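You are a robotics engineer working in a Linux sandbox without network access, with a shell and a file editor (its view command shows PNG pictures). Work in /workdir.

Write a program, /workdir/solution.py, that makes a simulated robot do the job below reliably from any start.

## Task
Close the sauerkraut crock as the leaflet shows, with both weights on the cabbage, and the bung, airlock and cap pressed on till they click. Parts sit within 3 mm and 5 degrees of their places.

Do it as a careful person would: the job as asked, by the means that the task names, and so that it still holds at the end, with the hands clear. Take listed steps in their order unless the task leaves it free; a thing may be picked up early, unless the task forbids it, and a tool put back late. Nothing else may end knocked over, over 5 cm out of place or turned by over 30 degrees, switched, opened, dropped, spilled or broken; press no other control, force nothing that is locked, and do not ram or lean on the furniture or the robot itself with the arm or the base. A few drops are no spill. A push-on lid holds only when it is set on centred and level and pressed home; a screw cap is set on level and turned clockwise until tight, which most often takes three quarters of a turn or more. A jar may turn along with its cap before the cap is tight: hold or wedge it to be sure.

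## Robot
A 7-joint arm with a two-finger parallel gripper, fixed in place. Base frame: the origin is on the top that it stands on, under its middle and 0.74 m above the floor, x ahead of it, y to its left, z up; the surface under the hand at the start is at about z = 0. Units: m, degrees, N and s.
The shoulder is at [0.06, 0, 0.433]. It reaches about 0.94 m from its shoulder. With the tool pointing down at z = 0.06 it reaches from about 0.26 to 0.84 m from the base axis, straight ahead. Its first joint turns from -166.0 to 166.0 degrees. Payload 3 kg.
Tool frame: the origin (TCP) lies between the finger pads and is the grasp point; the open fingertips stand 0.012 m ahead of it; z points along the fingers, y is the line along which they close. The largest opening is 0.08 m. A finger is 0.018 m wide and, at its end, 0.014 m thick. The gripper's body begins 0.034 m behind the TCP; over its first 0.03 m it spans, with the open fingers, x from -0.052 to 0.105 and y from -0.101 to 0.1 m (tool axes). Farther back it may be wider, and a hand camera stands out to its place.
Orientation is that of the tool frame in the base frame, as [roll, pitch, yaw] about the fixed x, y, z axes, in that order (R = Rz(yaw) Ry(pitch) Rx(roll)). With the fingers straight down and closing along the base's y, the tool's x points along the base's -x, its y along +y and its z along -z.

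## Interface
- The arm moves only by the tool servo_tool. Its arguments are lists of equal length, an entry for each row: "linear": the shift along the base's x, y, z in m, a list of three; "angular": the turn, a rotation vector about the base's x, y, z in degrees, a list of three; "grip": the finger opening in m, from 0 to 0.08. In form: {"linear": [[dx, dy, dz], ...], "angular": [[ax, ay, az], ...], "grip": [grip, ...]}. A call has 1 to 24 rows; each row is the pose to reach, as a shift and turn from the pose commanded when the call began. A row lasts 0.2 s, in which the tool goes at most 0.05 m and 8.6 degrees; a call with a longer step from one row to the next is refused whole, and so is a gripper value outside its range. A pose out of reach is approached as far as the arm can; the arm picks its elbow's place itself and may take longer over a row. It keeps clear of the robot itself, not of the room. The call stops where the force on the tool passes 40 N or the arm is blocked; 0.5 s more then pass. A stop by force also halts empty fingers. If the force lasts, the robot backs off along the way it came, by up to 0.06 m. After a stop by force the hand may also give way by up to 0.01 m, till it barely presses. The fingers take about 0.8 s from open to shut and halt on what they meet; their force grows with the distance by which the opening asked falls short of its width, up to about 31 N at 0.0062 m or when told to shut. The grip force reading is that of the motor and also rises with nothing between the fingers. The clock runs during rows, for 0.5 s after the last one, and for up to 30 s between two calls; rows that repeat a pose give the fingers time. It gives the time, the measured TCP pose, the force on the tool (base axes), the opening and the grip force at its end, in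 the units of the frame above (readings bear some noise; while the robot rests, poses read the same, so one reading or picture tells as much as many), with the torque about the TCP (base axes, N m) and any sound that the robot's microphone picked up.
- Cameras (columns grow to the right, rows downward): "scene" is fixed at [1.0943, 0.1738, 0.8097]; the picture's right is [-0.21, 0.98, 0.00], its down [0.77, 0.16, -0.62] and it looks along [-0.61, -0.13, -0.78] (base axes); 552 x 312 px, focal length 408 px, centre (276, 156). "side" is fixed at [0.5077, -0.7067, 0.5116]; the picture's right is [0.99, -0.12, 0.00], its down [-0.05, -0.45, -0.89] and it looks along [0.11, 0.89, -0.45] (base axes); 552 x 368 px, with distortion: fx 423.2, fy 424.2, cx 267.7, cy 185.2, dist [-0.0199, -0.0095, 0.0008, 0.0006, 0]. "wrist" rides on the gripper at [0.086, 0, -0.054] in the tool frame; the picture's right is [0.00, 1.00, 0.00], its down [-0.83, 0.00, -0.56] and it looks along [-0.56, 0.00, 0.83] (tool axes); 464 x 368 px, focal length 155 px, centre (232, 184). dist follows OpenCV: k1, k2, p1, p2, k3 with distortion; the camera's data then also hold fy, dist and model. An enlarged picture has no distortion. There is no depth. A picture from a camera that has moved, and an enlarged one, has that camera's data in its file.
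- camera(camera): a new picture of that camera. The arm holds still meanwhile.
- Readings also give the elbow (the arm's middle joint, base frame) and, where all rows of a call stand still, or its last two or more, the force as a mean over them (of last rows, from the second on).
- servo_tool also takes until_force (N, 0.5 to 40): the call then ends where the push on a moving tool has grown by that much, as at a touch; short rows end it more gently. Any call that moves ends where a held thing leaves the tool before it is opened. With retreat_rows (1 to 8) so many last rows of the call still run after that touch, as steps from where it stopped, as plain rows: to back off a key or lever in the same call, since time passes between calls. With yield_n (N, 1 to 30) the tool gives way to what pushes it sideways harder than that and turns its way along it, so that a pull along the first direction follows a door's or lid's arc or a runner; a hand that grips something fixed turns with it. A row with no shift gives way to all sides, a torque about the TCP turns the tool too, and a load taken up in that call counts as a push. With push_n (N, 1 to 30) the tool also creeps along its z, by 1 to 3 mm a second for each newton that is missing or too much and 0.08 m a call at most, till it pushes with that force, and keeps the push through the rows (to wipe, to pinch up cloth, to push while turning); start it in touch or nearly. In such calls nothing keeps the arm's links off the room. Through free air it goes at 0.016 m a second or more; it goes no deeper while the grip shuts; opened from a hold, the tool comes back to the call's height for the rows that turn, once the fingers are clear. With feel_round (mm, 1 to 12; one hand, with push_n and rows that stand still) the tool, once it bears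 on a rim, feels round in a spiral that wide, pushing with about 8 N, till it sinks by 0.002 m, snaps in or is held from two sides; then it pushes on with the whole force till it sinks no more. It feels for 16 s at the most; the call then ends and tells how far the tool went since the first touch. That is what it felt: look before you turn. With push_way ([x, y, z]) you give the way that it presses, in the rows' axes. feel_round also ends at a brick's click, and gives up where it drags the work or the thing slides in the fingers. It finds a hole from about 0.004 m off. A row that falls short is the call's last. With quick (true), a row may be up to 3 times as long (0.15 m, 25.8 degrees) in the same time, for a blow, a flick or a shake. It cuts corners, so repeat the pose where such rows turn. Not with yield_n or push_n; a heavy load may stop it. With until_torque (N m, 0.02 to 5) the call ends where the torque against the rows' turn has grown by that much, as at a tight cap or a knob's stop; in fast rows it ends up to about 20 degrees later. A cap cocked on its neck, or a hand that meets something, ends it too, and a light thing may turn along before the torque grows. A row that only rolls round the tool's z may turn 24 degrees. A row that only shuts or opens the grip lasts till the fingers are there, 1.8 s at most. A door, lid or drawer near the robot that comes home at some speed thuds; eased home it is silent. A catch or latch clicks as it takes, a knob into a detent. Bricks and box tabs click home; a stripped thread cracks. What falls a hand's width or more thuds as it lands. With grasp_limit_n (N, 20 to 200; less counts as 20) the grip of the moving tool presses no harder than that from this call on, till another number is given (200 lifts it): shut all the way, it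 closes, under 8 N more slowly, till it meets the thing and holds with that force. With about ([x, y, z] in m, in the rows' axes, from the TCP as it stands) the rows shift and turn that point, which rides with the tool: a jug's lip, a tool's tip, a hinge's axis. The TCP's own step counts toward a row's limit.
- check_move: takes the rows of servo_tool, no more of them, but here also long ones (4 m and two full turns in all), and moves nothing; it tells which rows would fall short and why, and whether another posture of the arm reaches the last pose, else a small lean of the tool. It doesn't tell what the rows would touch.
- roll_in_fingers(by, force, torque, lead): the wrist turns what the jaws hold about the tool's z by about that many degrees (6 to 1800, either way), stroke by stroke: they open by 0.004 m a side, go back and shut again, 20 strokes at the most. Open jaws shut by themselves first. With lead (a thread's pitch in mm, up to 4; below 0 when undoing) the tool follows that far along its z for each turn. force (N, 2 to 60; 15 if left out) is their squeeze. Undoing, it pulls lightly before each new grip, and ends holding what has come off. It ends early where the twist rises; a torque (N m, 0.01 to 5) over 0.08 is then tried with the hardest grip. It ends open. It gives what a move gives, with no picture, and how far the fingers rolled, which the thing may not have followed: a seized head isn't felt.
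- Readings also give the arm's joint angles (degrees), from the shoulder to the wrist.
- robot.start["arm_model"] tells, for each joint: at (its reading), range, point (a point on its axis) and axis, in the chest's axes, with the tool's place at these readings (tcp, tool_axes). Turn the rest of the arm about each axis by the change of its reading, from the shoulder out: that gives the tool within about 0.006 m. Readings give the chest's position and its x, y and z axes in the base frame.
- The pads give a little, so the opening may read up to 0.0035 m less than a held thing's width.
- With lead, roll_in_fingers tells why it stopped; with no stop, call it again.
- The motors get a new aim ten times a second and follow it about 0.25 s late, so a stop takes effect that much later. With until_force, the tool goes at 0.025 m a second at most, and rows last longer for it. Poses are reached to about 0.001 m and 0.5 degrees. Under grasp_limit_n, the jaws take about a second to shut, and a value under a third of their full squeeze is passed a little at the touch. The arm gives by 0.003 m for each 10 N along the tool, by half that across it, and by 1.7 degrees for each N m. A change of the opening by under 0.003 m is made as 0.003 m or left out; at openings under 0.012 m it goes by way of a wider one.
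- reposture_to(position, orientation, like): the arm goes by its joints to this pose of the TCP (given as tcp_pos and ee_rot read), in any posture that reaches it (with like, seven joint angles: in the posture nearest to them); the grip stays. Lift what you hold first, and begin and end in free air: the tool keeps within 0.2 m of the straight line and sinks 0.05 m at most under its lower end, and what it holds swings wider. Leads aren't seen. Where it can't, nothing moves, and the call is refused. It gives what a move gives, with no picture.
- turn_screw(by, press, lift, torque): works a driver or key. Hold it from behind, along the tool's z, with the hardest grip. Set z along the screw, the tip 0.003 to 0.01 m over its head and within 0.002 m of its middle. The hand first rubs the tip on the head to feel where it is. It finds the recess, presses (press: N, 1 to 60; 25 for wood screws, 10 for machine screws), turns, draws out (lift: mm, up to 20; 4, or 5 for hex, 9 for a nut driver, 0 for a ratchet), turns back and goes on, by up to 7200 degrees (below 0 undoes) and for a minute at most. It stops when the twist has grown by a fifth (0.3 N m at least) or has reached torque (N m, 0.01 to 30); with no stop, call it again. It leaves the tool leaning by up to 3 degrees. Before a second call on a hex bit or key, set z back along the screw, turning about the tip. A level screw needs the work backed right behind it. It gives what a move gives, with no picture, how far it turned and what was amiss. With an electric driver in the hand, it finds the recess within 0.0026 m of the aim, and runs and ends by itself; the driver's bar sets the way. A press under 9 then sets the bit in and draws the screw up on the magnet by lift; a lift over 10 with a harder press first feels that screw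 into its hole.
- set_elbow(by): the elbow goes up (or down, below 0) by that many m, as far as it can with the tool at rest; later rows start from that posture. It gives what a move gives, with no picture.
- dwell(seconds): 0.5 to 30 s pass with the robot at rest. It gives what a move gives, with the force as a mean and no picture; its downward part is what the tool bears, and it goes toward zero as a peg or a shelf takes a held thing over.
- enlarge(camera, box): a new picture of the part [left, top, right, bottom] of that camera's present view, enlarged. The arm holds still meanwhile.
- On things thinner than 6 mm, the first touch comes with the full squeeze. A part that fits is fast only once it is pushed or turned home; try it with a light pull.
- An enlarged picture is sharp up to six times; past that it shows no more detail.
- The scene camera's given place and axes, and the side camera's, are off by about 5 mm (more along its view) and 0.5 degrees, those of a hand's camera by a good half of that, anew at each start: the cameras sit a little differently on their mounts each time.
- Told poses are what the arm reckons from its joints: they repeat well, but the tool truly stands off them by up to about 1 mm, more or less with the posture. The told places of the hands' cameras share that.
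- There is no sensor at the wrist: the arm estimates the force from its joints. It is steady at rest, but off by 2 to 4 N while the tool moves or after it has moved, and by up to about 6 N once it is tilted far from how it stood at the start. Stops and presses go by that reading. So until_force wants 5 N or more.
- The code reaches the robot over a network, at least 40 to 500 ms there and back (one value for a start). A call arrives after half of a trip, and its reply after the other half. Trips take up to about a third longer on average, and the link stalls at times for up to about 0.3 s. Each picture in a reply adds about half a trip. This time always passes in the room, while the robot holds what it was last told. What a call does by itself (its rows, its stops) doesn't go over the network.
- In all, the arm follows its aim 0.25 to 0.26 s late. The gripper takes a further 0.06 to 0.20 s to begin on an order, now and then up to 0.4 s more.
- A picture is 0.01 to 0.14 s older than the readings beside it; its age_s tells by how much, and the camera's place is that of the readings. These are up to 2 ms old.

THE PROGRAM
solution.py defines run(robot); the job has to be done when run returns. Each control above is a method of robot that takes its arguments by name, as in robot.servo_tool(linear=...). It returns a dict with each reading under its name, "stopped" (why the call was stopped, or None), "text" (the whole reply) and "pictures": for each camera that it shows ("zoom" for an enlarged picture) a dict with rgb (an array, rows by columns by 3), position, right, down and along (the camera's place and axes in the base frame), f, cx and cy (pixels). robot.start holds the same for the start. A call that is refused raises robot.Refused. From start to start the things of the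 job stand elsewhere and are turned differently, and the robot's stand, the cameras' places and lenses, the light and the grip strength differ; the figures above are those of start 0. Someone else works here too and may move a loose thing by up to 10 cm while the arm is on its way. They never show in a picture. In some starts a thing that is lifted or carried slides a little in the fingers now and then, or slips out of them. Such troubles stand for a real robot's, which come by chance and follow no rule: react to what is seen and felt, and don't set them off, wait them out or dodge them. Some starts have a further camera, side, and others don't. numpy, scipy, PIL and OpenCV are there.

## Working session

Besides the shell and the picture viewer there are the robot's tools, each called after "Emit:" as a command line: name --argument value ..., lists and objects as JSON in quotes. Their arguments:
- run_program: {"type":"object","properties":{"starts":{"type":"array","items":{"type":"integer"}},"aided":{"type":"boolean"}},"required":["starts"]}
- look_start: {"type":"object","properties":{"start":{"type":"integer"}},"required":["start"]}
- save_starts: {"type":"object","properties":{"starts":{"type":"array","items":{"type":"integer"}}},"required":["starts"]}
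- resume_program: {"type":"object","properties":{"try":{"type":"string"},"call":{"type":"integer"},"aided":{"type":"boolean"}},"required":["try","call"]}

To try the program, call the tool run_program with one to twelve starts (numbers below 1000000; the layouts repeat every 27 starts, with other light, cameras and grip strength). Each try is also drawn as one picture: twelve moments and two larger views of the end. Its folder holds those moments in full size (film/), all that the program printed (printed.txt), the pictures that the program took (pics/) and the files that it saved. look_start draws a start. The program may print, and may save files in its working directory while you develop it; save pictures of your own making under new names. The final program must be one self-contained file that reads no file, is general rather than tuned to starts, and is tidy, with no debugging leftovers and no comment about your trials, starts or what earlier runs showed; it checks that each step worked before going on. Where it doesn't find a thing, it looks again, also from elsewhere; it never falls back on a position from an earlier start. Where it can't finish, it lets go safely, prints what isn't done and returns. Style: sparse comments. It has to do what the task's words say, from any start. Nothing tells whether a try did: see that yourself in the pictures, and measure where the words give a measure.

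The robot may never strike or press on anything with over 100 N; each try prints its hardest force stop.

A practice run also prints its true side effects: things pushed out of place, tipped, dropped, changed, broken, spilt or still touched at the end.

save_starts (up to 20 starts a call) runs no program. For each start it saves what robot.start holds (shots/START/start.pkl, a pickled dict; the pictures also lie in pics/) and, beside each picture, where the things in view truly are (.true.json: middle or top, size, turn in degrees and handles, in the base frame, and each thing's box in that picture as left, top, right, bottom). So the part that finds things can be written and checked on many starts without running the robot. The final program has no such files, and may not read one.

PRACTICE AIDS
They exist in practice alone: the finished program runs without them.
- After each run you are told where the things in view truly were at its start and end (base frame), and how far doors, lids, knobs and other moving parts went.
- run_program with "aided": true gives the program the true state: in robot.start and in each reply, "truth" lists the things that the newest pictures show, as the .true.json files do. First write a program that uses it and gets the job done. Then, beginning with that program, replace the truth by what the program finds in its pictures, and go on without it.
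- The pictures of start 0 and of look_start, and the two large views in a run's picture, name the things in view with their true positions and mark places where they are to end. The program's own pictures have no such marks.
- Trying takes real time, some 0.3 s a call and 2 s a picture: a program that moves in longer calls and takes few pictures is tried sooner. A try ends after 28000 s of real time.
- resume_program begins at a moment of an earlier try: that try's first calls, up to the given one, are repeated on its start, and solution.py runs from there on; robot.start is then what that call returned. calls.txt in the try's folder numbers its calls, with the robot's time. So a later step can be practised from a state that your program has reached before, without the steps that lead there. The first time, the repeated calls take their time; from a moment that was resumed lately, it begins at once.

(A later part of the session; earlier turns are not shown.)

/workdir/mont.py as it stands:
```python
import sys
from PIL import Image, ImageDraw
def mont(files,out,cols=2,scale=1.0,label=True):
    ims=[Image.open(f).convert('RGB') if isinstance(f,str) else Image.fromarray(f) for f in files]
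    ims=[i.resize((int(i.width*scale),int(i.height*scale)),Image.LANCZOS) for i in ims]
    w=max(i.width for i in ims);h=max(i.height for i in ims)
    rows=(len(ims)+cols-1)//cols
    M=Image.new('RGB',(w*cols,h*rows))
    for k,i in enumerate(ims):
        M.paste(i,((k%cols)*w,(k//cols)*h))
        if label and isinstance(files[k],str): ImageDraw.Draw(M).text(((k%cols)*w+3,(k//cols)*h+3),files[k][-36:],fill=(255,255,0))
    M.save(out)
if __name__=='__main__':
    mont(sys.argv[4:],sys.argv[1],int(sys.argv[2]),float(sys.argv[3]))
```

```bash
cd /workdir && cat src/c_arm.py src/d_robot.py
```

```text
class Arm:
    """Kinematics from the robot's own arm model, for many postures at once."""
    SEEDS = np.radians([[0, 20, 0, 110, 0, 60, 0], [-30, 30, 40, 110, -50, 70, 0], [30, 30, -40, 110, 50, 70, 0],
                        [-20, 30, 20, 110, 80, 70, 0], [20, 30, -20, 110, -80, 70, 0]])
    RADII = np.array([75] * 2 + [70] * 4 + [55] * 4 + [60, 48, 55, 52]) * MM

    def __init__(self, start):
        model, chest = start["arm_model"], np.array(start["chest position"])
        self.at, self.axis, self.point = np.radians(model["at"]), unit(model["axis"]), model["point"] + chest
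        self.low, self.high = np.radians(model["range"]).T
        self.tool = frame(model["tcp"] + chest, Rot.from_matrix(np.transpose(model["tool_axes"])).as_matrix())
        self.foot = self.point[0] * (1, 1, 0)

    def forward(self, q):
        """Tool poses, and a point and the direction of each joint's axis."""
        T, points, axes = frame(np.zeros((len(q), 3))), [], []
        for i, (point, axis) in enumerate(zip(self.point, self.axis)):
            points.append(T[:, :3, :3] @ point + T[:, :3, 3])
            axes.append(T[:, :3, :3] @ axis)
            T = T @ twisted(np.eye(4), np.outer(q[:, i] - self.at[i], np.r_[0, 0, 0, axis]), point)
        return T @ self.tool, np.stack(points, 1), np.stack(axes, 1)

    def balls(self, q):
        """Tool poses and the centres of balls that cover the links."""
        T, points, axes = self.forward(q)
        shoulder, elbow, wrist = points[:, 1], points[:, 3], points[:, 5]
        centres = [shoulder + f * (elbow - shoulder) for f in (.6, 1)]
        centres += [elbow + f * (wrist - elbow) for f in (.2, .4, .6, .8)]
        centres += [wrist + s * axes[:, 5] - back * axes[:, 4] for s in (-.075, .075) for back in (0, .09)]
        centres += [wrist] + [T[:, :3, 3] - back * T[:, :3, 2] for back in (.15, .2, .25)]
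        return T, np.stack(centres, 1)

    def strain(self, q):
        """How awkward the postures are, and the slope of that."""
        low, high = np.maximum(0, .4 - (q - self.low)), np.maximum(0, .4 - (self.high - q))
        w = np.array([0, 0, .5, 0, .15, 0, 0])
        return (w * q ** 2 + 15 * (low ** 2 + high ** 2)).sum(-1), 2 * w * q + 30 * (high - low)

    def solve(self, goals, q, relax=False):
        """Postures for the goals, starting from q; with relax they also drift to less awkward ones."""
        q, steps = np.array(q), 40 if relax else 16
        for k in range(steps):
            T, points, axes = self.forward(q)
            swing = Rot.from_matrix(goals[:, :3, :3] @ T[:, :3, :3].transpose(0, 2, 1)).as_rotvec()
            error = np.c_[goals[:, :3, 3] - T[:, :3, 3], .25 * swing]
            J = np.concatenate([np.cross(axes, T[:, None, :3, 3] - points), .25 * axes], 2)
            drift = -.08 * self.strain(q)[1] * (relax and k < steps - 8)
            rest = error - np.einsum("nij,ni->nj", J, drift)
            A = J.transpose(0, 2, 1) @ J + (1e-4 + .05 * (error ** 2).sum(1))[:, None, None] * np.eye(6)
            step = drift + (J @ np.linalg.solve(A, rest[..., None]))[..., 0]
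            q += step / np.maximum(1, np.abs(step).max(1, keepdims=True) / .4)
            wraps = relax and k < 12
            if wraps:
                middle = (self.low[6] + self.high[6]) / 2
                q[:, 6] = (q[:, 6] - middle + np.pi) % (2 * np.pi) - np.pi + middle
            q[:, :7 - wraps] = np.clip(q, self.low + .03, self.high - .03)[:, :7 - wraps]
        return q, np.linalg.norm(error, axis=1) < .5 * MM

    def postures(self, goals, things):
        """For each goal the least awkward posture that keeps the links clear, and its strain (inf if none)."""
        q, many = np.tile(self.SEEDS, (len(goals), 1)), np.repeat(goals, len(self.SEEDS), 0)
        q[:, 0] += np.radians(azimuth(many[:, :3, 3] - self.foot))
        q, reached = self.solve(many, q, relax=True)
        room = self.link_room(self.balls(q)[1], things)
        cost = np.where(reached & (room > 8 * MM), self.strain(q)[0] + 20 * (.03 - room), np.inf)
        best = cost.reshape(len(goals), -1).argmin(1) + len(self.SEEDS) * np.arange(len(goals))
        return q[best], cost[best]

    def link_room(self, centres, things):
        things = [t for t in things if t.kind not in ("stand", "unseen")]
        return np.minimum((np.minimum(clearance(things, centres, .11), centres[..., 2]) - self.RADII).min(-1), .03)


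def skin(solids, step):
    """Points on the surfaces of convex solids."""
    points = []
    for solid in solids:
        for a, b, c in solid.corners[ConvexHull(solid.corners).simplices]:
            n = int(max(np.linalg.norm(b - a), np.linalg.norm(c - a), np.linalg.norm(c - b)) / step) + 2
            points += [a + (i * (b - a) + j * (c - a)) / n for i in range(n + 1) for j in range(n + 1 - i)]
    points = np.vstack([s.corners for s in solids] + [points])
    return points[np.unique(np.round(points / step), axis=0, return_index=True)[1]]


PALM_SKIN = np.vstack([skin(PALM, 14 * MM)] + [s.corners for s in PALM])
FINGER_SKIN = np.vstack([skin(fingers(0), 5 * MM)] + [s.corners for s in fingers(0)])
FINGER_SIDE = np.where(FINGER_SKIN[:, 1:2] < 0, -Y, Y)


def gap(points, tools, things, cutoff=.03):
    """Least distance from these tool-frame points to the things and the table, for each tool pose."""
    p = apply(tools, points)
    if not p.size:
        return np.zeros(p.shape[:-2])
    low, high = p.reshape(-1, 3).min(0) - cutoff, p.reshape(-1, 3).max(0) + cutoff
    spans = [t.corners for t in things]
    near = [t for t, c in zip(things, spans) if (c.min(0) < high).all() and (c.max(0) > low).all()]
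    return np.minimum(clearance(near, p, cutoff), p[..., 2]).min(-1)


def hand_room(tools, opening, things, held=None):
    """Clearance of the hand and of what it holds; the gripper's body is granted less than it has."""
    room = np.minimum(gap(PALM_SKIN, tools, things, .033) - 3 * MM,
                      gap(FINGER_SKIN + FINGER_SIDE * opening / 2, tools, things))
    return room if held is None else np.minimum(room, gap(held.corners, tools, things))


def facing(yaw, pitch=0):
    """Tool pointing down with its camera toward yaw, then pitched so that the camera rises."""
    return turn(Z, yaw) @ turn(X, 180) @ turn(Y, pitch)


def route(arm, start, goal, room):
    """Postures to pass through so that straight joint moves stay clear; room(tools) gives the hand's clearance."""
    ends = np.array([start, goal])
    tools = arm.forward(ends)[0]
    stops = []
    for q, tool in zip(ends, tools):
        out = unit((tool[:3, 3] - arm.foot) * (1, 1, 0))
        shifts = [up * Z + by * out for up in (.05, .12, .22, .34) for by in (0, -up / 2, up / 2)]
        raised, reached = arm.solve(frame(shifts) @ tool, np.tile(q, (len(shifts), 1)))
        high = np.r_[np.radians([azimuth(out), 0, 0, 95, 0, 85]), q[6]]
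        stops.append([None, *raised[reached], high])
    ways = [np.array([q for q in (start, a, b, goal) if q is not None]) for a, b in itertools.product(*stops)]
    ways.sort(key=lambda w: (np.abs(np.diff(w, axis=0)) @ (1, 1, .7, 1, .4, .4, .2)).sum() + .15 * len(w))
    tightest = room(ends)
    legs = {}

    def slack(a, b):
        key = a.tobytes() + b.tobytes()
        if key not in legs:
            q = np.linspace(a, b, 3 + int(np.abs(b - a).max() / .05))
            away = np.linalg.norm(arm.forward(q)[0][:, None, :3, 3] - tools[:, :3, 3], axis=2)
            legs[key] = (room(q) - np.minimum(.022, (.7 * tightest - MM + .2 * away).min(1))).min()
        return legs[key]

    return next((way[1:] for way in ways if all(slack(a, b) > 0 for a, b in zip(way, way[1:]))), None)


class Trouble(Exception):
    """A step did not go as expected; look again and retry."""


class NoWay(Trouble):
    """The arm found no way to a posture."""


class Jam(Trouble):
    """The held part met something before it was in its place."""


class Body:
    """The robot's motions and pictures, with what it knows to be around it."""

    def __init__(self, robot):
        self.robot, self.arm = robot, Arm(robot.start)
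        self.things = [Thing("stand")]
        self.held = None
        self.grip = .08
        self.lens = np.eye(4)
        self.clicks = 0
        self.note(robot.start)

    def note(self, reply):
        self.reply = reply
        self.tool = frame(reply["tcp_pos"], Rot.from_euler("xyz", reply["ee_rot"], degrees=True).as_matrix())
        self.joints, self.opening = np.radians(reply["joint angles"]), reply["gripper_width"]
        heard = " ".join(line for line in reply["text"].splitlines() if line.startswith("heard"))
        self.clicks += "snap" in heard or "click" in heard
        return reply

    def besides(self, *things):
        return [t for t in self.things if not any(t is other for other in things)]

    def slide(self, goal, step=.03, **options):
        """Straight to the tool pose; tells whether the call was stopped on the way."""
        shift = goal[:3, 3] - self.tool[:3, 3]
        swing = Rot.from_matrix(goal[:3, :3] @ self.tool[:3, :3].T).as_rotvec(degrees=True)
        count = int(max(np.linalg.norm(shift) / step, np.linalg.norm(swing) / 6)) + 1
        for done in range(0, count, 24):
            share = np.arange(1, min(24, count - done) + 1)[:, None] / count
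            self.note(self.robot.servo_tool(linear=(share * shift).tolist(), angular=(share * swing).tolist(),
                                            grip=[self.grip] * len(share), **options))
            if self.reply["stopped"]:
                return True
        return False

    def shift(self, by, step=.03, **options):
        return self.slide(frame(by) @ self.tool, step, **options)

    def set_grip(self, opening, **options):
        self.grip = float(np.clip(opening, 0, .08))
        self.note(self.robot.servo_tool(linear=[[0, 0, 0]], angular=[[0, 0, 0]], grip=[self.grip], **options))

    def room(self, q):
        tools, balls = self.arm.balls(q)
        return np.minimum(hand_room(tools, self.opening, self.things, self.held), self.arm.link_room(balls, self.things))

    def travel(self, goal):
        """By the joints to that posture, round whatever is in the way."""
        way = route(self.arm, self.joints, goal, self.room)
        if way is None:
            raise NoWay("no clear way for the arm")
        for stop in way:
            for q in np.linspace(self.joints, stop, 2 + int(np.abs((stop - self.joints) * (1, 1, 1, 1, 1, 1, .4)).max() / .9))[1:]:
                tool = self.arm.forward(q[None])[0][0]
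                try:
                    self.note(self.robot.reposture_to(
                        position=tool[:3, 3].tolist(), like=np.degrees(q).tolist(),
                        orientation=Rot.from_matrix(tool[:3, :3]).as_euler("xyz", degrees=True).tolist()))
                except self.robot.Refused as refusal:
                    raise NoWay(f"move refused: {refusal}")
                if self.reply["stopped"]:
                    raise Trouble(self.reply["stopped"])

    def view_of(self, picture, wrist=True):
        axes = Rot.from_matrix(np.array([picture["right"], picture["down"], picture["along"]]).T).as_matrix()
        camera, hand = frame(picture["position"], axes), None
        if wrist:
            self.tool = camera @ inv(MOUNT)
            camera, hand = self.tool @ self.lens @ MOUNT, self.hand(self.tool)
        return View(picture["rgb"], camera, picture["f"], (picture["cx"] - .5, picture["cy"] - .5), hand)

    def hand(self, tool):
        return Thing("hand", tool, Shape(PALM[:1] + fingers(self.opening)))

    def photo(self, points=None, margin=0.):
        """A wrist picture, enlarged to show these points with that margin round them."""
        if points is not None:
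            v = apply(inv(self.tool @ self.lens @ MOUNT), np.atleast_2d(points))
            depth = np.maximum(v[:, 2:], .02)
            uv, pad = WRIST_FOCAL * v[:, :2] / depth + WRIST_SIZE / 2, WRIST_FOCAL * margin / depth
            low, high = (uv - pad).min(0), (uv + pad).max(0)
            half = max(((high - low) / WRIST_SIZE).max(), 1 / 5.5) * WRIST_SIZE / 2
            if half[0] < .47 * WRIST_SIZE[0]:
                middle = np.clip((low + high) / 2, half, WRIST_SIZE - half)
                box = np.round(np.r_[middle - half, middle + half]).astype(int).tolist()
                return self.view_of(self.robot.enlarge(camera="wrist", box=box)["pictures"]["zoom"])
        return self.view_of(self.robot.camera(camera="wrist")["pictures"]["wrist"])

    def picture_of(self, thing, margin=.012):
        return self.photo(thing.corners, margin)

    def face(self, point, distance, slant=0, toward=None, subject=None):
        """Brings the camera to look at the point from about that distance, slant degrees from overhead."""
        options = np.array([(yaw, tip, far) for yaw in range(0, 360, 20) for tip in (-30, -15, 0, 15, 30)
                            for far in (1, 1.3)])
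        tools = facing(options[:, 0], 34.23 - slant - options[:, 1])
        cameras = tools @ MOUNT
        tools[:, :3, 3] = point - cameras[:, :3, 2] * distance * options[:, 2:] - cameras[:, :3, 3]
        cost = np.abs(options[:, 1]) / 12 + 4 * (options[:, 2] - 1)
        eyes = (tools @ MOUNT)[:, :3, 3]
        if toward is not None:
            cost += angle((eyes - point) * (1, 1, 0), toward * (1, 1, 0)) / 25
        blocked = clearance(self.besides(subject), np.linspace(point + .012 * Z, eyes, 40)[3:], .012).min(0)
        cost += 3 * (.012 - blocked.clip(0)) / .012
        free = hand_room(tools, self.opening, self.things, self.held) > .025
        if not free.any():
            raise Trouble("no place to look from")
        q, strain = self.arm.postures(tools[free], self.things)
        cost = cost[free] + .5 * strain + .25 * np.abs(q - self.joints).sum(1)
        for choice in np.argsort(cost)[:min(4, np.isfinite(cost).sum())]:
            try:
                return self.travel(q[choice])
            except NoWay:
                continue
        raise Trouble("no place to look from")
```

```bash
cd /workdir && cat src/e_plan.py
```

```text
# kind: width between the pads, the stretch of its axis that they may take, the best place on it, squeeze (N)
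HOLDS = {"weight": (20, 14, 31, 26, 200), "cover": (44, 16, 33, 29, 200), "bung": (30, 2, 28, 26, 22),
         "airlock": (38, 38, 88, 56, 26), "bell": (22, 1, 41, 39, 22), "cap": (46, 0, 11, 12, 22)}
EXITS = np.vstack([Z, unit(circle(.5, 1, 8)[0])])


def grips(part):
    """Tool poses that would hold the part, with a cost, cheapest first."""
    low, high, best = np.array(HOLDS[part.kind][1:4]) * MM
    lies = abs(part.axis[2]) < .7
    spin, pitch, height, back = np.array(list(itertools.product(
        range(0, 360, 10 if lies else 15), range(-160, 181, 10), np.linspace(low, high, 10) + 4 * MM,
        (0, 2.5 * MM, 5 * MM)))).T
    spin += azimuth(part.pose[2, :2]) * lies
    local = frame(np.outer(height, Z)) @ facing(spin, pitch) @ frame(np.outer(back, -Z))
    tools = part.pose @ local
    lean = angle(tools[:, :3, 2], -Z)
    keep = (lean < 52) & ((back == 0) | (np.abs(local[:, 2, 2]) < .8))
    local, tools, lean, pitch, height, back = (a[keep] for a in (local, tools, lean, pitch, height, back))
    x, _, z = np.moveaxis(apply(inv(local), np.outer(np.arange(low, high, MM), Z)), -1, 0) / MM
    contact = np.clip(np.minimum(8.5 - np.abs(x), np.minimum(z + 7, 10 - z)) / 3, 0, 1).sum(1)
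    cost = (np.abs(pitch - 70 * lies) / 25 + lean / 60 + 3 * np.abs(tools[:, 2, 1]) + back / .008
            + np.abs(height - best) / (high - low) * 2 + np.maximum(0, 9 - contact) / 3)
    order = np.argsort(cost)
    order = order[contact[order] > 4]
    return tools[order], cost[order]


class Planner(Body):
    """Chooses grasps and ways to set things down that the arm can reach without touching anything."""

    def way_out(self, tool, q, opening, things, held=None, length=.055):
        """The best straight way from a tight place: its clearance, its shift and the posture at its end."""
        shifts = np.vstack([-tool[:3, 2], EXITS]) * length
        room = hand_room(frame(np.linspace(.12, 1, 7)[:, None, None] * shifts) @ tool, opening, things, held)
        ends, reached = self.arm.solve(frame(shifts) @ tool, np.tile(q, (len(shifts), 1)))
        room = np.minimum(room.min(0), .4 * room[-1])
        liking = np.r_[1.5 * (held is None), 1.2, np.zeros(len(EXITS) - 1)] * MM
        best = np.argmax(np.where(reached, np.minimum(room, 5 * MM) + liking, -1))
        return room[best] if reached[best] else -1, shifts[best], ends[best]

    def choose_grip(self, part, seats=None, drop=0, things=None):
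        """A grasp (tool, opening, approach shift, posture before it) from which the part can go to a seat."""
        things = things or self.things
        width = HOLDS[part.kind][0] * MM
        margins = np.array([7, 5, 3]) * MM
        all_tools, all_costs = grips(part)
        placing, good = {}, []
        for first in range(0, len(all_tools), 250):
            tools, cost = all_tools[first:first + 250], all_costs[first:first + 250]
            rooms = np.array([hand_room(tools, width + 2 * margin, things) for margin in margins])
            openings, room = width + 2 * margins[(rooms + .1 * margins[:, None]).argmax(0)], rooms.max(0)
            tools, cost, openings, room = (a[room > MM] for a in (tools, cost, openings, room))
            if not len(tools):
                continue
            q, strain = self.arm.postures(tools, things)
            cost = cost + .5 * strain + np.maximum(0, 4 - room / MM) / 3 + (width + 2 * margins[0] - openings) / .008
            for i in np.argsort(cost)[:np.isfinite(cost).sum()]:
                held = part.at(inv(tools[i]) @ part.pose)
                key = tuple(held.pose[:3, 0 if part.kind == "weight" else 2:].round(4).ravel())
                if key not in placing:
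                    placing[key] = 0 if seats is None else self.choose_place(held, seats, drop, part)[0]
                if np.isfinite(placing[key]):
                    way_in, shift, before = self.way_out(tools[i], q[i], openings[i], things)
                    others = [t for t in things if t is not part]
                    if min(way_in, self.way_out(tools[i], q[i], width, others, held)[0] + 2 * MM) > MM:
                        good.append((cost[i] + placing[key], tools[i], openings[i], shift, before))
                if len(good) == 10:
                    break
            if good:
                return min(good, key=lambda g: g[0])[1:]
        return None

    def choose_place(self, held, seats, drop, part=None):
        """Cost, seat, height above it to let go at, and posture to look from, for the best way to set a held part."""
        things = self.besides(part)
        opening = (HOLDS[held.kind][0] + 8) * MM
        if held.kind != "weight":
            seats = (seats[:, None] @ turn(Z, np.arange(0, 360, 15))).reshape(-1, 4, 4)
        seats = seats[angle((seats @ inv(held.pose))[:, :3, 2], -Z) < 100]
        if not len(seats):
            return np.inf, None, None, None
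        tools = seats @ inv(held.pose)
        heights = np.arange(0, drop + MM, 2 * MM)
        free = hand_room(frame(heights[:, None, None] * Z) @ tools, opening, things) > 1.8 * MM
        height = heights[free.argmax(0)]
        tools = frame(np.outer(height, Z)) @ tools
        looks = np.array([self.look_pose(held, seat, things) for seat in seats])
        body = gap(PALM_SKIN, tools, things)
        usable = np.flatnonzero(free.any(0) & (hand_room(np.linspace(tools, looks, 4)[1:], opening, things).min(0) > 2 * MM)
                                & (hand_room(looks, opening, things, held) > 8 * MM))
        if not len(usable):
            return np.inf, None, None, None
        q, strain = self.arm.postures(looks[usable], things)
        lower, reached = self.arm.solve(tools[usable], q)
        reached &= self.arm.link_room(self.arm.balls(lower)[1], things) > 8 * MM
        cost = np.where(reached, .3 * (strain + self.arm.strain(lower)[0]), np.inf)
        cost += height[usable] / .012 + (.03 - body[usable]) / .015 + .05 * np.abs(q - self.joints).sum(1) * (part is None)
        best = np.argmin(cost)
        return cost[best], seats[usable[best]], height[usable[best]], q[best]

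    @staticmethod
    def headroom(held, seat, things):
        """How far above its seat the part has to be to clear what stands under and round it."""
        corners = held.at(seat).corners
        tops = [t.corners[:, 2].max() for t in things if t.kind not in ("leaflet", "stand")
                and np.linalg.norm((t.centre - seat[:3, 3])[:2]) < .045]
        return max(0, max(tops, default=0) - corners[:, 2].min())

    def look_pose(self, held, seat, things):
        """The tool pose over the seat from which the camera sees both the part and where it goes."""
        tool = seat @ inv(held.pose)
        shift = Z * (self.headroom(held, seat, things) + .028)
        if held.kind == "cover":
            shift += .05 * Z - .08 * unit(tool[:3, 0] * (1, 1, 0))
        return frame(shift) @ tool

    def spare_seats(self, part):
        """Free places on the boards where the part could rest so that it is easy to take again."""
        others = [t for t in self.besides(part) if "board" not in t.kind]
        spots = np.vstack([apply(t.pose, t.shape.high * np.array(list(itertools.product((-.3, 0, .3), (-.6, -.3, 0, .3, .6), [1]))))
                           for t in self.things if "board" in t.kind])
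        cost = np.abs(np.linalg.norm(spots - self.arm.foot, axis=1) - .48) - 3 * clearance(others, spots + .025 * Z, .12)
        seats = []
        for spot in spots[np.argsort(cost)[:2]]:
            yaws = azimuth(self.arm.foot - spot) + np.array([0, -50, 50])
            stances = turn(Z, yaws) if part.axis[2] > .7 and part.kind != "airlock" else turn(Z, yaws) @ turn(Y, 90)
            for stance in stances:
                rest = part.at(stance)
                rest = part.at(frame(spot - np.r_[rest.centre[:2], rest.corners[:, 2].min()]) @ stance)
                if clearance(others, rest.corners).min() > 8 * MM:
                    seats.append(rest.pose)
        return np.reshape(seats, (-1, 4, 4))
```

```bash
cd /workdir && cat src/f_job.py; cat dev/hooks.py
```

```text
ORDER = ("weight", "weight", "cover", "bung", "airlock", "bell", "cap")
PRESSED = ("bung", "airlock", "cap")
# kind: what it is set on, its seat in that thing's frame, and how far above that it may be let go (mm)
SEATS = {"weight": ("crock", (28, 0, 72), 0), "cover": ("crock", (0, 0, 108), 0), "bung": ("cover", (0, 0, 15.5), 8),
         "airlock": ("bung", (0, 0, 10), 0), "bell": ("airlock", (0, 0, 35), 36), "cap": ("airlock", (0, 0, 79), 0)}
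# kind: the merit from which a look from afar is believed, and the one needed from close by
BELIEF = {"crock": (.45, .5), "leaflet": (.42, .42), "large board": (.48, .45), "small board": (.42, .45),
          "socket": (.55, .45), "weight": (.55, .45), "cover": (.45, .45), "bung": (.5, .45), "airlock": (.45, .33),
          "bell": (.6, .4), "cap": (.5, .45)}


class Job(Planner):
    def __init__(self, robot):
        super().__init__(robot)
        self.stack = []
        self.table = None
        self.carried = None

    def known(self, kind):
        return [t for t in self.things if t.kind == kind]

    def host(self, kind):
        return next(t for t in self.stack if t.kind == SEATS[kind][0])

    def calibrate(self):
        """Finds how the wrist camera sits on its mount, from where it sees the finger pads."""
        self.set_grip(.04)
        view = self.photo(apply(self.tool, np.array([-.03 * Y, .03 * Y])), .02)
        view.hand = None
        guess = Thing("pads", self.tool, pads(self.opening))
        starts = [guess.at(self.tool @ frame(np.array(by) * 3 * MM)) for by in itertools.product((-1, 1), repeat=3)]
        seen = max((fit(t, [view], doubt(3, .01), wide=True) for t in starts), key=lambda t: t.merit)
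        if seen.merit > .4:
            self.lens = frame(-(inv(self.tool) @ seen.pose)[:3, 3])
        self.set_grip(.08)

    def survey(self):
        """Finds the crock, the leaflet and the boards from high up, then the parts round each board."""
        unseen = Thing("unseen")
        self.things.append(unseen)
        self.shift(Z * max(0, .45 - self.tool[2, 3]))
        bearing = azimuth(self.tool[:3, 3] - self.arm.foot)
        for aside in (0, -35, 35, -70, 70, -105, 105):
            spot = self.arm.foot + .48 * heading(bearing + aside)
            self.face(spot, .62, toward=self.arm.foot - spot)
            if self.table is None:
                self.calibrate()
            view = self.photo()
            self.table = np.median(view.colour(spot + np.random.default_rng(0).uniform(-.25, .25, (900, 3)) * (1, 1, 0)), 0)[:2]
            crock = next(iter(seek("crock", view, spot, .9, [], self.table)), None)
            if crock and crock.merit > .3:
                view = self.picture_of(crock, .03)
                crock = best_reading(fit(crock, [view], doubt((4, 4, 1), .1), wide=True), [view], [])
                if crock.merit > BELIEF["crock"][0]:
                    break
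        else:
            raise Trouble("the crock is not to be seen")
        self.things.append(crock)
        self.stack.append(crock)
        self.find_fixtures(unseen)
        for board, kinds in (("large board", ("cover", "weight", "weight")),
                             ("small board", ("socket", "cap", "bung", "airlock", "bell"))):
            for spot in [t.pose[:3, 3] for t in self.known(board)]:
                self.face(spot, .36)
                view = self.photo(spot, .23)
                self.correct(self.known(board)[0], [view], doubt((4, 4, 1), (.2, .2, 2)))
                for kind in kinds:
                    self.adopt(kind, view, spot, .44)
        for kind in ("cover", "weight", "cap", "bung", "airlock", "bell"):
            while len(self.known(kind)) < ORDER.count(kind):
                self.things.append(self.find(kind))

    def find_fixtures(self, unseen):
        middle = self.stack[0].pose[:3, 3] * (1, 1, 0)
        out = unit(middle - self.arm.foot)
        for toward in (-out, np.cross(Z, out), np.cross(out, Z), out):
            self.face(middle, .62, toward=toward)
            view = self.photo()
            around = middle + np.random.default_rng(0).uniform(-.3, .3, (1500, 3)) * (1, 1, 0)
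            self.table = np.median(view.colour(around[view.sees(around)]), 0)[:2]
            for kind, span in (("leaflet", .34), ("large board", .7), ("small board", .7)):
                if not self.known(kind):
                    self.adopt(kind, view, middle, span)
            if all(self.known(kind) for kind in ("leaflet", "large board", "small board")):
                break
        if not self.known("leaflet"):
            raise Trouble("the leaflet is not to be seen, so the arm cannot keep clear of it")
        self.things.remove(unseen)

    def adopt(self, kind, view, spot, span):
        others = [t for t in self.things if t.kind != "unseen"]
        found = seek(kind, view, spot * (1, 1, 0), span, others, self.table)
        if found and kind in FIXTURES and found[0].merit > .25:
            close = self.picture_of(found[0])
            found = [fit(found[0], [close], doubt((3, 3, 1), (.2, .2, 1.5)), others, wide=True)]
        if found and found[0].merit > BELIEF[kind][0]:
            self.things.append(found[0])

    def correct(self, thing, views, spread, others=()):
        """Moves the thing to where the pictures show it, if they do."""
        seen = fit(thing, views, spread, self.besides(thing) + list(others), wide=True)
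        if seen.merit > BELIEF[thing.kind][1]:
            thing.pose = seen.pose
            return True
        return False

    def inspect(self, thing):
        """Measures the thing closely from above and from a side; tells whether it was there."""
        others, needed = self.besides(thing), BELIEF[thing.kind][1]
        distance = .13 + .6 * thing.shape.size
        sunk = clearance([t for t in others if t.kind in ("crock", "airlock")], thing.centre[None] * (1, 1, 1), .05)[0] < .05 and thing.centre[2] > .07
        aim = thing.top if thing.axis[2] > .7 else thing.centre
        self.face(aim, distance, subject=thing)
        above = self.picture_of(thing, .02)
        seen = fit(thing, [above], doubt(3.5, (5, 5, 5) if thing.kind != "crock" else (.2, .2, 2)), others, wide=True)
        if seen.merit < .7 * needed:
            return False
        toward = None
        if abs(seen.axis[2]) < .7:
            toward = max(seen.axis, -seen.axis, key=lambda way: clearance(
                others, seen.centre + np.outer((.04, .07, .1), unit(way + Z))).sum() - .01 * way @ unit(aim - self.arm.foot))
        self.face(aim, distance, 22 if sunk and thing.kind in ("weight", "bell") else 42, toward, thing)
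        seen = best_reading(seen, [above, self.picture_of(seen)], others)
        if seen.merit < needed:
            return False
        thing.pose, thing.views, thing.merit = seen.pose, seen.views, seen.merit
        return True

    def find(self, kind, near=None):
        """Looks for a thing from one place after another, beginning where it was last."""
        middle = self.stack[0].pose[:3, 3] * (1, 1, 0)
        spots = [(near * (1, 1, 0), .34)] if near is not None else []
        spots += [(t.pose[:3, 3] * (1, 1, 0), .44) for t in self.things if "board" in t.kind][::1 if kind in ORDER[:3] else -1]
        spots.insert(1, (middle + Z * (.123 if len(self.stack) > 3 else .072), .15))
        spots += [(middle + radius * heading(a), .36) for radius, step in ((.16, 90), (.36, 45)) for a in range(0, 360, step)]
        for spot, span in spots:
            try:
                self.face(spot, .18 + .4 * span)
            except Trouble:
                continue
            for thing in seek(kind, self.photo(spot, .55 * span), spot, span, self.things, self.table)[:2]:
                if thing.merit > .55 * BELIEF[kind][0] and self.inspect(thing) and clash(thing, self.things) < 4 * MM:
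                    return thing
        raise Trouble(f"the {kind} is not to be seen")

    def locate(self, kind):
        """The next part of that kind, freshly measured."""
        loose = [t for t in self.known(kind) if t not in self.stack]
        part = max(loose, key=lambda t: t.centre[2] - .01 * np.linalg.norm(t.centre - self.arm.foot), default=None)
        if part and self.inspect(part):
            return part
        self.things = self.besides(part)
        part = self.find(kind, part and part.centre)
        self.things.append(part)
        return part

    def seats(self, kind):
        base = levelled(self.host(kind).pose)
        seats = base @ turn(Z, np.array([0, 180] if kind == "weight" else [0])) @ frame(np.array(SEATS[kind][1]) * MM)
        taken = [t for t in self.stack if t.kind == kind]
        return seats[clearance(taken, seats[:, :3, 3] + .02 * Z) > .01]

    def misfit(self, part):
        """How far the part is from its seat: sideways and upward (mm), tilted and turned (degrees)."""
        host = self.host(part.kind)
        if np.linalg.norm(part.centre - host.top) < .06:
            self.correct(host, part.views, doubt(1.5, .3))
        off = min(inv(self.seats(part.kind)) @ part.pose, key=lambda T: np.linalg.norm(T[:3, 3]))
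        aside, up = np.split(apply(off, part.shape.centre)[0] - part.shape.centre, [2])
        return np.linalg.norm(aside) / MM, up[0] / MM, angle(off[:3, 2], Z), abs(azimuth(off[:3, 0])) * (part.kind == "weight")

    def pick(self, part, tool, opening, shift, posture):
        width, squeeze = HOLDS[part.kind][0] * MM, HOLDS[part.kind][4]
        self.set_grip(opening)
        self.travel(posture)
        seen = fit(part, [self.picture_of(part)], doubt(1.2, 1), self.besides(part))
        if seen.merit < .75 * BELIEF[part.kind][1]:
            raise Trouble(f"the {part.kind} is no longer where it was")
        tool = frame(seen.centre - part.centre) @ tool
        part.pose = seen.pose
        self.slide(frame(.75 * shift) @ tool)
        if self.slide(tool, .004, until_force=8) and np.linalg.norm(self.tool[:3, 3] - tool[:3, 3]) > 2.5 * MM:
            self.shift(shift)
            raise Trouble(f"the hand met something on its way to the {part.kind}")
        self.slide(tool) if not self.reply["stopped"] else None
        self.set_grip(0, grasp_limit_n=squeeze)
        if not width - 8 * MM < self.opening < width + 2.5 * MM:
            self.set_grip(opening)
            self.shift(shift)
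            raise Trouble(f"the {part.kind} was not caught")
        self.things = self.besides(part)
        self.carried, self.held = part, part.at(inv(self.tool) @ part.pose)
        if self.shift(self.way_out(self.tool, self.joints, width, self.things, self.held)[1], .012):
            raise Trouble(self.reply["stopped"])
        self.measure_held()

    def measure_held(self):
        """Finds how the part sits in the fingers now."""
        guess = self.held.at(self.tool @ self.held.pose)
        view = self.picture_of(guess, .008)
        guess = self.held.at(self.tool @ self.held.pose)
        for scale in (1, 2.5):
            seen = fit(guess, [view], scale * doubt((2, 1, 2), (1.5, 4, 3), self.tool), wide=True)
            if seen.merit > BELIEF[seen.kind][1]:
                self.held = seen.at(inv(self.tool) @ seen.pose)
                return
        raise Trouble(f"the {guess.kind} does not sit in the fingers as expected")

    def place(self, seats, drop=0, host=None):
        """Carries the held part to one of the seats, lines it up by sight, lowers it and lets go."""
        kind = self.held.kind
        cost, seat, _, posture = self.choose_place(self.held, seats, drop)
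        if not np.isfinite(cost):
            raise Trouble(f"the {kind} cannot be set down as it is held")
        self.travel(posture)
        for _ in range(4):
            self.measure_held()
            if host:
                before, aim = host.pose, host.top if host.kind == "airlock" else host.centre
                view = self.picture_of(host) if host.kind != "cover" else self.photo(host.top, .045)
                if not self.correct(host, [view], doubt((2, 2, 1), .2), [self.held.at(self.tool @ self.held.pose)]):
                    raise Trouble(f"the {host.kind} is no longer where it was")
                seat = frame((host.pose - before)[:3, 3]) @ seat
            if kind != "weight":
                seat = frame(seat[:3, 3]) @ levelled(frame(R=(self.tool @ self.held.pose)[:3, :3]), seat[:3, 2])
            look = self.look_pose(self.held, seat, self.things)
            swing = Rot.from_matrix((look @ inv(self.tool))[:3, :3]).magnitude()
            if swing < .03 and np.linalg.norm((look - self.tool)[:3, 3]) < 4 * MM:
                break
            if hand_room(look, self.opening, self.things, self.held) < 4 * MM or self.slide(look, .012):
                raise Trouble(f"the {kind} could not be lined up")
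        self.lower(seat, drop)

    def lower(self, seat, drop):
        kind, opening = self.held.kind, (HOLDS[self.held.kind][0] + 8) * MM
        tool = seat @ inv(self.held.pose)
        heights = np.arange(0, drop + 3.5 * MM, .5 * MM)
        free = hand_room(frame(np.outer(heights, Z)) @ tool, opening, self.things) > 1.3 * MM
        if not free.any():
            raise Trouble(f"the hand would not fit over the {kind}'s place")
        height = heights[free.argmax()]
        entry = frame(Z * (max(self.headroom(self.held, seat, self.things), height) + 5 * MM)) @ tool
        over = frame(Z * max(0, (self.tool - entry)[2, 3])) @ entry
        clicks = self.clicks
        if any(self.slide(pose, .012) for pose in (over, entry, entry)):
            raise Trouble(self.reply["stopped"])
        self.slide(frame(Z * (height if height else -2.5 * MM)) @ tool, 1.2 * MM, until_force=7)
        short = (self.tool - tool)[2, 3] - height
        if short > 3.5 * MM:
            self.slide(over, .012)
            raise Jam(f"the {kind} stopped {short / MM:.0f} mm short of its place")
        self.carried.clicked = self.clicks > clicks
        self.let_go(opening)

    def let_go(self, opening):
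        part = self.carried
        part.pose = self.tool @ self.held.pose
        self.set_grip(opening)
        self.things.append(part)
        self.carried = self.held = None
        self.shift(self.way_out(self.tool, self.joints, opening, self.things)[1], .008)

    def press(self, part):
        """Presses on the part with the fingertips, ever harder, till it clicks."""
        opening = .022 if part.kind == "airlock" else 0
        tools = frame(part.top + .04 * Z) @ facing(np.arange(0, 360, 20))
        q, strain = self.arm.postures(tools, self.things)
        cost = strain + .2 * np.abs(q - self.joints).sum(1) + 100 * (.03 - hand_room(tools, opening, self.things))
        self.set_grip(opening)
        self.travel(q[np.argmin(cost)])
        if not self.correct(part, [self.picture_of(part)], doubt(1.2, 1)):
            raise Trouble(f"the {part.kind} is no longer where it was")
        touch = frame(part.top + .012 * Z, tools[np.argmin(cost), :3, :3])
        self.slide(frame(4 * MM * Z) @ touch)
        clicks, rest = self.clicks, self.reply["ft_force"][2]
        for _ in range(20):
            self.note(self.robot.servo_tool(linear=[[0, 0, -1.2 * MM]], angular=[[0, 0, 0]], grip=[self.grip]))
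            if self.clicks > clicks or self.reply["stopped"] or self.reply["ft_force"][2] - rest > 30:
                break
        part.clicked = self.clicks > clicks
        self.slide(frame(.04 * Z) @ touch, .012)
        self.set_grip(.08)
        if not part.clicked:
            raise Trouble(f"the {part.kind} did not click")

    def move(self, part):
        """Takes the part to its seat; failing that, to a better place to take it from, or a neighbour out of its way."""
        seats, drop = self.seats(part.kind), SEATS[part.kind][2] * MM
        grip = self.choose_grip(part, seats, drop)
        if grip:
            self.pick(part, *grip)
            for _ in range(3):
                try:
                    self.place(self.seats(part.kind), drop, self.host(part.kind))
                    break
                except Jam as jam:
                    print(jam)
            else:
                raise Trouble(f"the {part.kind} does not go in")
            seat = min(self.seats(part.kind), key=lambda T: np.linalg.norm((T - part.pose)[:3, 3]))
            part.pose = frame(Z * (seat - part.pose)[2, 3]) @ part.pose
            return self.set_grip(.08)
        near = [t for t in self.besides(part, *self.stack) if t.kind in HOLDS and np.linalg.norm(t.centre - part.centre) < .13]
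        for thing in [part] + sorted(near, key=lambda t: np.linalg.norm(t.centre - part.centre)):
            seats = self.spare_seats(thing)
            grip = (thing is part or self.inspect(thing)) and self.choose_grip(thing, seats, 4 * MM)
            if grip:
                self.pick(thing, *grip)
                self.place(seats, 4 * MM)
                return self.set_grip(.08)
        raise Trouble(f"the {part.kind} cannot be grasped")

    def step(self):
        part = self.locate(ORDER[len(self.stack) - 1])
        aside, up, tilt, turned = self.misfit(part)
        if part.kind in PRESSED and not part.clicked and aside < 3 and -3 < up < 6 and tilt < 7:
            self.press(part)
        elif (aside < 2 and abs(up) < 2 and tilt < 3.5 and turned < 3) or (part.kind == "bell" and aside < 5):
            self.stack.append(part)
        else:
            self.move(part)

    def finish(self):
        self.survey()
        self.inspect(self.stack[0])
        for _ in range(40):
            if len(self.stack) > len(ORDER):
                break
            self.step()
        self.face(self.stack[0].top, .5)


def run(robot):
    Job(robot).finish()


# ---- development wrapper ----
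import pickle, time, traceback
np.set_printoptions(precision=1, suppress=True, linewidth=200)
LOG, TRUE, STATES = [], {}, []
KIND = {'airlock bell':'bell','airlock dust cap':'cap','clear airlock':'airlock','crock leaflet':'leaflet','half moon weight':'weight','rubber bung':'bung','sauerkraut crock':'crock','wooden crock cover':'cover','airlock board':'small board','crock lid board':'large board'}
class Spy:
    def __init__(s, r): s.r = r; s.start = r.start; s.Refused = r.Refused; s.last = {k: v for k, v in r.start.items() if k != 'pictures'}; s.tag = ''; s.n = 0
    def __getattr__(s, name):
        def call(**kw):
            s.n += 1
            try: out = getattr(s.r, name)(**kw)
            except s.r.Refused as e: print('     REFUSED', s.n, name, str(e)[:150]); raise
            if name in ('camera', 'enlarge'):
                LOG.append(dict(tag=s.tag, n=s.n, cam=kw['camera'], pic=list(out['pictures'].values())[0], last=s.last, truth=out.get('truth')))
                if out.get('truth'):
                    for k in {t['name'] for t in out['truth']}: TRUE[KIND.get(k, k)] = [t for t in out['truth'] if t['name'] == k]
            elif 'tcp_pos' in out:
                s.last = {k: v for k, v in out.items() if k != 'pictures'}
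                heard = [l for l in out['text'].splitlines() if l.startswith('heard')]
                if out['stopped'] or heard: print('     #%d %s z=%.1f F=%s %s %s' % (s.n, name, out['tcp_pos'][2] * 1000, np.array(out['ft_force']), str(out['stopped'] or '')[:110], heard))
            return out
        return call
def say(t, pose=None):
    t = t if pose is None else t.at(pose)
    T = TRUE.get(t.kind)
    e = ''
    if T:
        b = min(T, key=lambda u: np.linalg.norm(u['centre'] - t.centre)); e = ' err%s tilt%s' % (np.round(1000 * (t.centre - b['centre']), 1), b['tilt'])
    return '%s c%s az%.0f tilt%.1f m%.2f%s' % (t.kind, t.centre * 1000, azimuth(t.axis if angle(t.axis, Z) > 20 else t.pose[:3, 0]), angle(t.axis, Z), t.merit, e)
def wrap(name, after=None, before=None):
    f = getattr(Job, name)
    def g(self, *a, **k):
        old = self.robot.tag; self.robot.tag = name; t0 = time.process_time()
        if before: print('#%d p%d %s %s' % (self.robot.n, len(LOG), name, before(self, *a)))
        try: r = f(self, *a, **k)
        finally: self.robot.tag = old
        if after: print('  #%d p%d %s: %s [%.0fs]' % (self.robot.n, len(LOG), name, after(self, r, *a), time.process_time() - t0))
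        return r
    setattr(Job, name, g)
def snap(j):
    STATES.append(dict(n=j.robot.n, things=[(t.kind, t.pose, t.clicked) for t in j.things], stack=[j.things.index(t) for t in j.stack if t in j.things], lens=j.lens, table=j.table, joints=j.joints)); return len(STATES) - 1
def gdesc(j, r, part, *a):
    if r is None: return '%s none (state %d)' % (part.kind, snap(j))
    loc = inv(part.pose) @ r[0]
    return '%s lean %.0f roll %.0f beta %.0f s %.0f open %.0f room %.1f (state %d)' % (part.kind, angle(r[0][:3, 2], -Z), 90 - angle(r[0][:3, 1], Z), np.degrees(np.arctan2(loc[2, 0], -loc[2, 2])), loc[2, 3] * 1000, r[1] * 1000, 1000 * hand_room(r[0], r[1], j.things), snap(j))
wrap('calibrate', lambda j, r: j.lens[:3, 3] * 1000)
wrap('survey', lambda j, r: '\n    '.join([''] + [say(t) for t in j.things[1:]]))
wrap('inspect', lambda j, r, t, *a: '%s %s' % (r, say(t)))
wrap('find', lambda j, r, *a: say(r), lambda j, *a: a)
wrap('misfit', lambda j, r, t: np.array(r))
wrap('choose_grip', gdesc)
wrap('pick', lambda j, r, *a: 'width %.1f' % (j.opening * 1000))
wrap('measure_held', lambda j, r: 'o%s axis%s m%.2f %s' % (j.held.pose[:3, 3] * 1000, np.degrees(np.arcsin(j.held.axis)), j.held.merit, say(j.held, j.tool @ j.held.pose).split('m0.00')[1]))
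wrap('lower', lambda j, r, seat, *a: 'let go at %s from seat' % ((j.things[-1].pose - seat)[:3, 3] * 1000))
wrap('press', lambda j, r, t: t.clicked)
_correct = Job.correct
def correct(self, thing, *a, **k):
    p = thing.centre; r = _correct(self, thing, *a, **k)
    if self.robot.tag != 'survey': print('     correct', thing.kind, r, (thing.centre - p) * 1000, 'm%.2f' % LAST[0])
    return r
Job.correct = correct
LAST = [0]; _fit = fit
def fit(*a, **k):
    r = _fit(*a, **k); LAST[0] = r.merit
    if len(a[1]) and r.kind != 'pads': FITS[max(v.no for v in a[1])] = (r.kind, r.pose, r.merit)
    return r
FITS = {}; _view_of = Body.view_of
def view_of(self, *a, **k):
    v = _view_of(self, *a, **k); v.no = len(LOG) - 1; LOG[-1]['lens'] = self.lens; return v
Body.view_of = view_of
_run = run
def run(robot):
    try: _run(Spy(robot))
    except Exception: print(traceback.format_exc()[-900:])
    finally:
        for i, f in FITS.items(): LOG[i]['fit'] = f
        pickle.dump(LOG, open('log.pkl', 'wb')); pickle.dump(STATES, open('states.pkl', 'wb')); print('cpu %.0f s' % time.process_time())
```

```bash
cd /workdir && tail -40 runs/008_start6/printed.txt; cat dev/dv.py dev/ov.py dev/plantest.py dev/seektest.py; python3 dev/ov.py 008_start6 3 63 64 65 66 67 68
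```

```text
     #230 servo_tool z=233.1 F=[-3.6 -3.5 16. ]  ['heard: snap']
  #232 p60 press: True [0s]
  #238 p62 inspect: True airlock c[395.1 380.  177.1] az-93 tilt0.4 m0.75 err[0.1 0.  0.1] tilt0 [1s]
     correct bung False [0. 0. 0.] m0.19
  #238 p62 misfit: [ 0.7 -0.1  0.4  0. ] [0s]
  #241 p63 inspect: False bell c[313.6 209.9  29.2] az0 tilt0.6 m0.77 err[ 46.6 -24.1   0.2] tilt0 [0s]
#241 p63 find ('bell', array([0.3, 0.2, 0. ]))
  #249 p66 inspect: True bell c[264.  233.9  31.9] az-0 tilt5.8 m0.54 err[-3.  -0.1  2.9] tilt0 [1s]
  #249 p66 find: bell c[264.  233.9  31.9] az-0 tilt5.8 m0.54 err[-3.  -0.1  2.9] tilt0 [5s]
  #249 p66 misfit: [ 196.1 -157.2    5.8    0. ] [0s]
  #249 p66 choose_grip: bell lean 6 roll -0 beta 0 s 41 open 36 room 7.0 (state 5) [2s]
ion.py", line 1378, in run
    try: _run(Spy(robot))
         ~~~~^^^^^^^^^^^^
  File "solution.py", line 1303, in run
    Job(robot).finish()
    ~~~~~~~~~~~~~~~~~^^
  File "solution.py", line 1298, in finish
    self.step()
    ~~~~~~~~~^^
  File "solution.py", line 1290, in step
    self.move(part)
    ~~~~~~~~~^^^^^^
  File "solution.py", line 1260, in move
    self.pick(part, *grip)
    ~~~~~~~~~^^^^^^^^^^^^^
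  File "solution.py", line 1340, in g
    try: r = f(self, *a, **k)
             ~^^^^^^^^^^^^^^^
  File "solution.py", line 1164, in pick
    self.measure_held()
    ~~~~~~~~~~~~~~~~~^^
  File "solution.py", line 1340, in g
    try: r = f(self, *a, **k)
             ~^^^^^^^^^^^^^^^
  File "solution.py", line 1176, in measure_held
    raise Trouble(f"the {guess.kind} does not sit in the fingers as expected")
<run_path>.Trouble: the bell does not sit in the fingers as expected

cpu 83 s
import sys,glob,pickle,time,os
sys.path.insert(0,'/workdir')
exec(''.join(open(f).read() for f in sorted(glob.glob('/workdir/src/[a-z]_*.py'))))
from mont import mont
np.set_printoptions(precision=2,suppress=True,linewidth=170)
def load(d): return pickle.load(open((d if '/' in d else '/workdir/runs/'+d)+'/log.pkl','rb'))
def mkview(l,corr=np.eye(4),off=-.5):
    p=l['pic']; cam=frame(p['position'],Rot.from_matrix(np.array([p['right'],p['down'],p['along']]).T).as_matrix())
    hand=None
    if l['cam']=='wrist':
        hand=Thing('hand',cam@inv(MOUNT),Shape(PALM[:1]+fingers(l['last']['gripper_width']))); cam=cam@corr
    return View(p['rgb'],cam,p['f'],(p['cx']+off,p['cy']+off),hand)
def draw(view,things,others=(),s=2,crop=None):
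    im=cv2.resize(view.rgb,None,fx=s,fy=s,interpolation=cv2.INTER_CUBIC); U=[]
    for t in things:
        p,way,w=view.outline(t,[o for o in others if o is not t])
        if not len(p): continue
        off,cl,n=view.match(p,way,w,1); uv=view.project(p); U.append(uv)
        for u,o,c,ww in zip(uv,off,cl,w):
            cv2.circle(im,tuple(np.round(((u+.5)*s-.5)*8).astype(int)),9 if abs(ww)>.5 else 5,(0,255,0) if c>.4 and abs(o)<1.2 else (255,0,255),-1,cv2.LINE_AA,3)
    if crop and U:
        U=np.vstack(U)*s; c=(U.min(0)+U.max(0))/2; h=np.ptp(U,axis=0).max()/2*1.15+6
        im=cv2.warpAffine(im,np.array([[1,0,h-c[0]],[0,1,h-c[1]]])*crop/(2*h),(crop,crop),flags=cv2.INTER_AREA)
    return im
def desc(t): return '%s c%s az%.1f tilt%.1f yaw%.1f m%s'%(t.kind,np.round(t.centre*1000,1),azimuth(t.axis),angle(t.axis,Z),azimuth(t.pose[:3,0]),np.round(t.merit,2))
def placed(kind,centre,R=np.eye(4)):
    return Thing(kind,frame(centre)@R@frame(-SHAPES[kind].centre))
KIND = {'airlock bell':'bell','airlock dust cap':'cap','clear airlock':'airlock','crock leaflet':'leaflet','half moon weight':'weight','rubber bung':'bung','sauerkraut crock':'crock','wooden crock cover':'cover','airlock board':'small board','crock lid board':'large board'}
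def truths(s,extra=()):
    import json
    th={}
    for t in [t for f in glob.glob(f'/workdir/shots/{s%27}/pics/*.true.json') for t in json.load(open(f))['things']]+list(extra):
        if t['name'] in KIND: th[(KIND[t['name']],tuple(np.round(t['centre'],2)))]=t
    return [(k,t) for (k,c),t in th.items()]
def guesses(k,t):
    c=np.array(t['centre'])
    if k=='small board': c=c*(1,1,0)+.004*Z
    if t['tilt']>45: return [placed(k,c,turn(Z,t['yaw']+s)@turn(Y,90)) for s in (90,-90)]
    return [placed(k,c,turn(Z,t['yaw']))]
SURVEYS=sorted(glob.glob('/workdir/runs/00[45]_*'))
def startno(r): return int(r.split('start')[1])
from dv import *
L=load(sys.argv[1]); ims=[]
for i in [int(a) for a in sys.argv[3:]]:
    l=L[i]; v=mkview(l,inv(MOUNT)@l['lens']@MOUNT)
    im=draw(v,[Thing(*l['fit'][:2])] if 'fit' in l else [],s=1)
    cv2.putText(im,'%d %s %s'%(i,l['tag'],'%s %.2f'%l['fit'][::2] if 'fit' in l else ''),(3,14),0,.5,(255,255,0)); ims.append(im)
mont(ims,'/workdir/pics/m.png',int(sys.argv[2]))
from dv import *
class R: pass
for s in [int(a) for a in sys.argv[1:]]:
    r=R(); r.start=pickle.load(open(f'/workdir/shots/{s%27}/start.pkl','rb')); r.start.setdefault('text','')
    j=Job(r); j.things=[Thing(k,p) for k,p in pickle.load(open(f'/workdir/dev/world_{s}.pkl','rb'))]
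    if not j.known('large board'): j.things.append(guesses('large board',dict(truths(s,load(f'005_start{s}')[-1]['truth']))['large board'])[0])
    j.stack=j.known('crock'); print('== start',s)
    for k in ORDER:
        part=[t for t in j.known(k) if t not in j.stack][0]; t0=time.time()
        seats,drop=j.seats(k),SEATS[k][2]*MM; g=j.choose_grip(part,seats,drop); how='direct'
        if g is None: seats=j.spare_seats(part); drop=.004; g=j.choose_grip(part,seats,drop); how='STAGE %d'%len(seats)
        if g is None: print('  ',k,'NO GRIP',desc(part),'%.0fs'%(time.time()-t0))
        else:
            held=part.at(inv(g[0])@part.pose); c,seat,h,q=j.choose_place(held,seats,drop,part); loc=inv(held.pose)
            print('   %-7s %s lean %.0f roll %.0f beta %.0f s %.0f open %.0f room %.1f | place cost %.1f drop %.0f r %.2f  %.0fs'%(k,how,angle(g[0][:3,2],-Z),90-angle(g[0][:3,1],Z),np.degrees(np.arctan2(loc[2,0],-loc[2,2])),loc[2,3]*1000,g[1]*1000,1000*hand_room(g[0],g[1],j.things),c,h*1000,np.linalg.norm(part.centre-j.arm.foot),time.time()-t0),flush=True)
        part.pose=j.seats(k)[0]; j.stack.append(part)
from dv import *
ims=[]
for r in SURVEYS[int(sys.argv[1])::2]:
    L=load(r); T=truths(startno(r),L[-1]['truth']); D=dict(T)
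    V={i:mkview(L[i]) for i in (0,3,5,7)}
    c=np.array(D['crock']['centre'])*(1,1,0)
    g=c+np.c_[np.random.default_rng(0).uniform(-.3,.3,(3000,2)),np.zeros(3000)]
    table=np.median(V[0].colour(g[V[0].sees(g)]),0)[:2]
    things=[Thing('stand')]; line=r[-8:]+' '
    def look(v): 
        w=v.camera[:3,2]; return v.eye-w*v.eye[2]/w[2]
    for k,i,spot,span in [('crock',0,c+(.1,-.05,0),.7),('leaflet',0,c,.3),('large board',3,None,.3),('small board',7,None,.3),('cover',3,None,.4),('weight',3,None,.5),('weight',3,None,.5),('socket',7,None,.3),('cap',7,None,.4),('bung',7,None,.4),('airlock',7,None,.4),('bell',7,None,.4)]:
        t0=time.time(); F=seek(k,V[i],look(V[i]) if spot is None else spot,span,things if k!='leaflet' else things[1:],table)
        if not F: line+=f'{k}: NONE; '; continue
        f=F[0]; nxt=[g.merit for g in F if np.linalg.norm(g.centre-f.centre)>.02]
        e=min([np.linalg.norm((np.array(t['centre'])-f.centre)[:2])*1000 for kk,t in T if kk==k] or [-1])
        line+=f"{k[:7]} {f.merit:.2f}/{max(nxt or [0]):.2f} e{e:.0f}{'!!!' if e>10 else ''} {time.time()-t0:.0f}s; "
        things.append(f)
    print(line,flush=True); ims.append(draw(V[7],things[1:],things,s=1))
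    pickle.dump([(t.kind,t.pose) for t in things],open(f'/workdir/dev/world_{startno(r)}.pkl','wb'))
mont(ims,f'/workdir/pics/s{sys.argv[1]}.png',4)Traceback (most recent call last):
  File "/workdir/dev/ov.py", line 4, in <module>
    l=L[i]; v=mkview(l,inv(MOUNT)@l['lens']@MOUNT)
      ~^^^
IndexError: list index out of range
```

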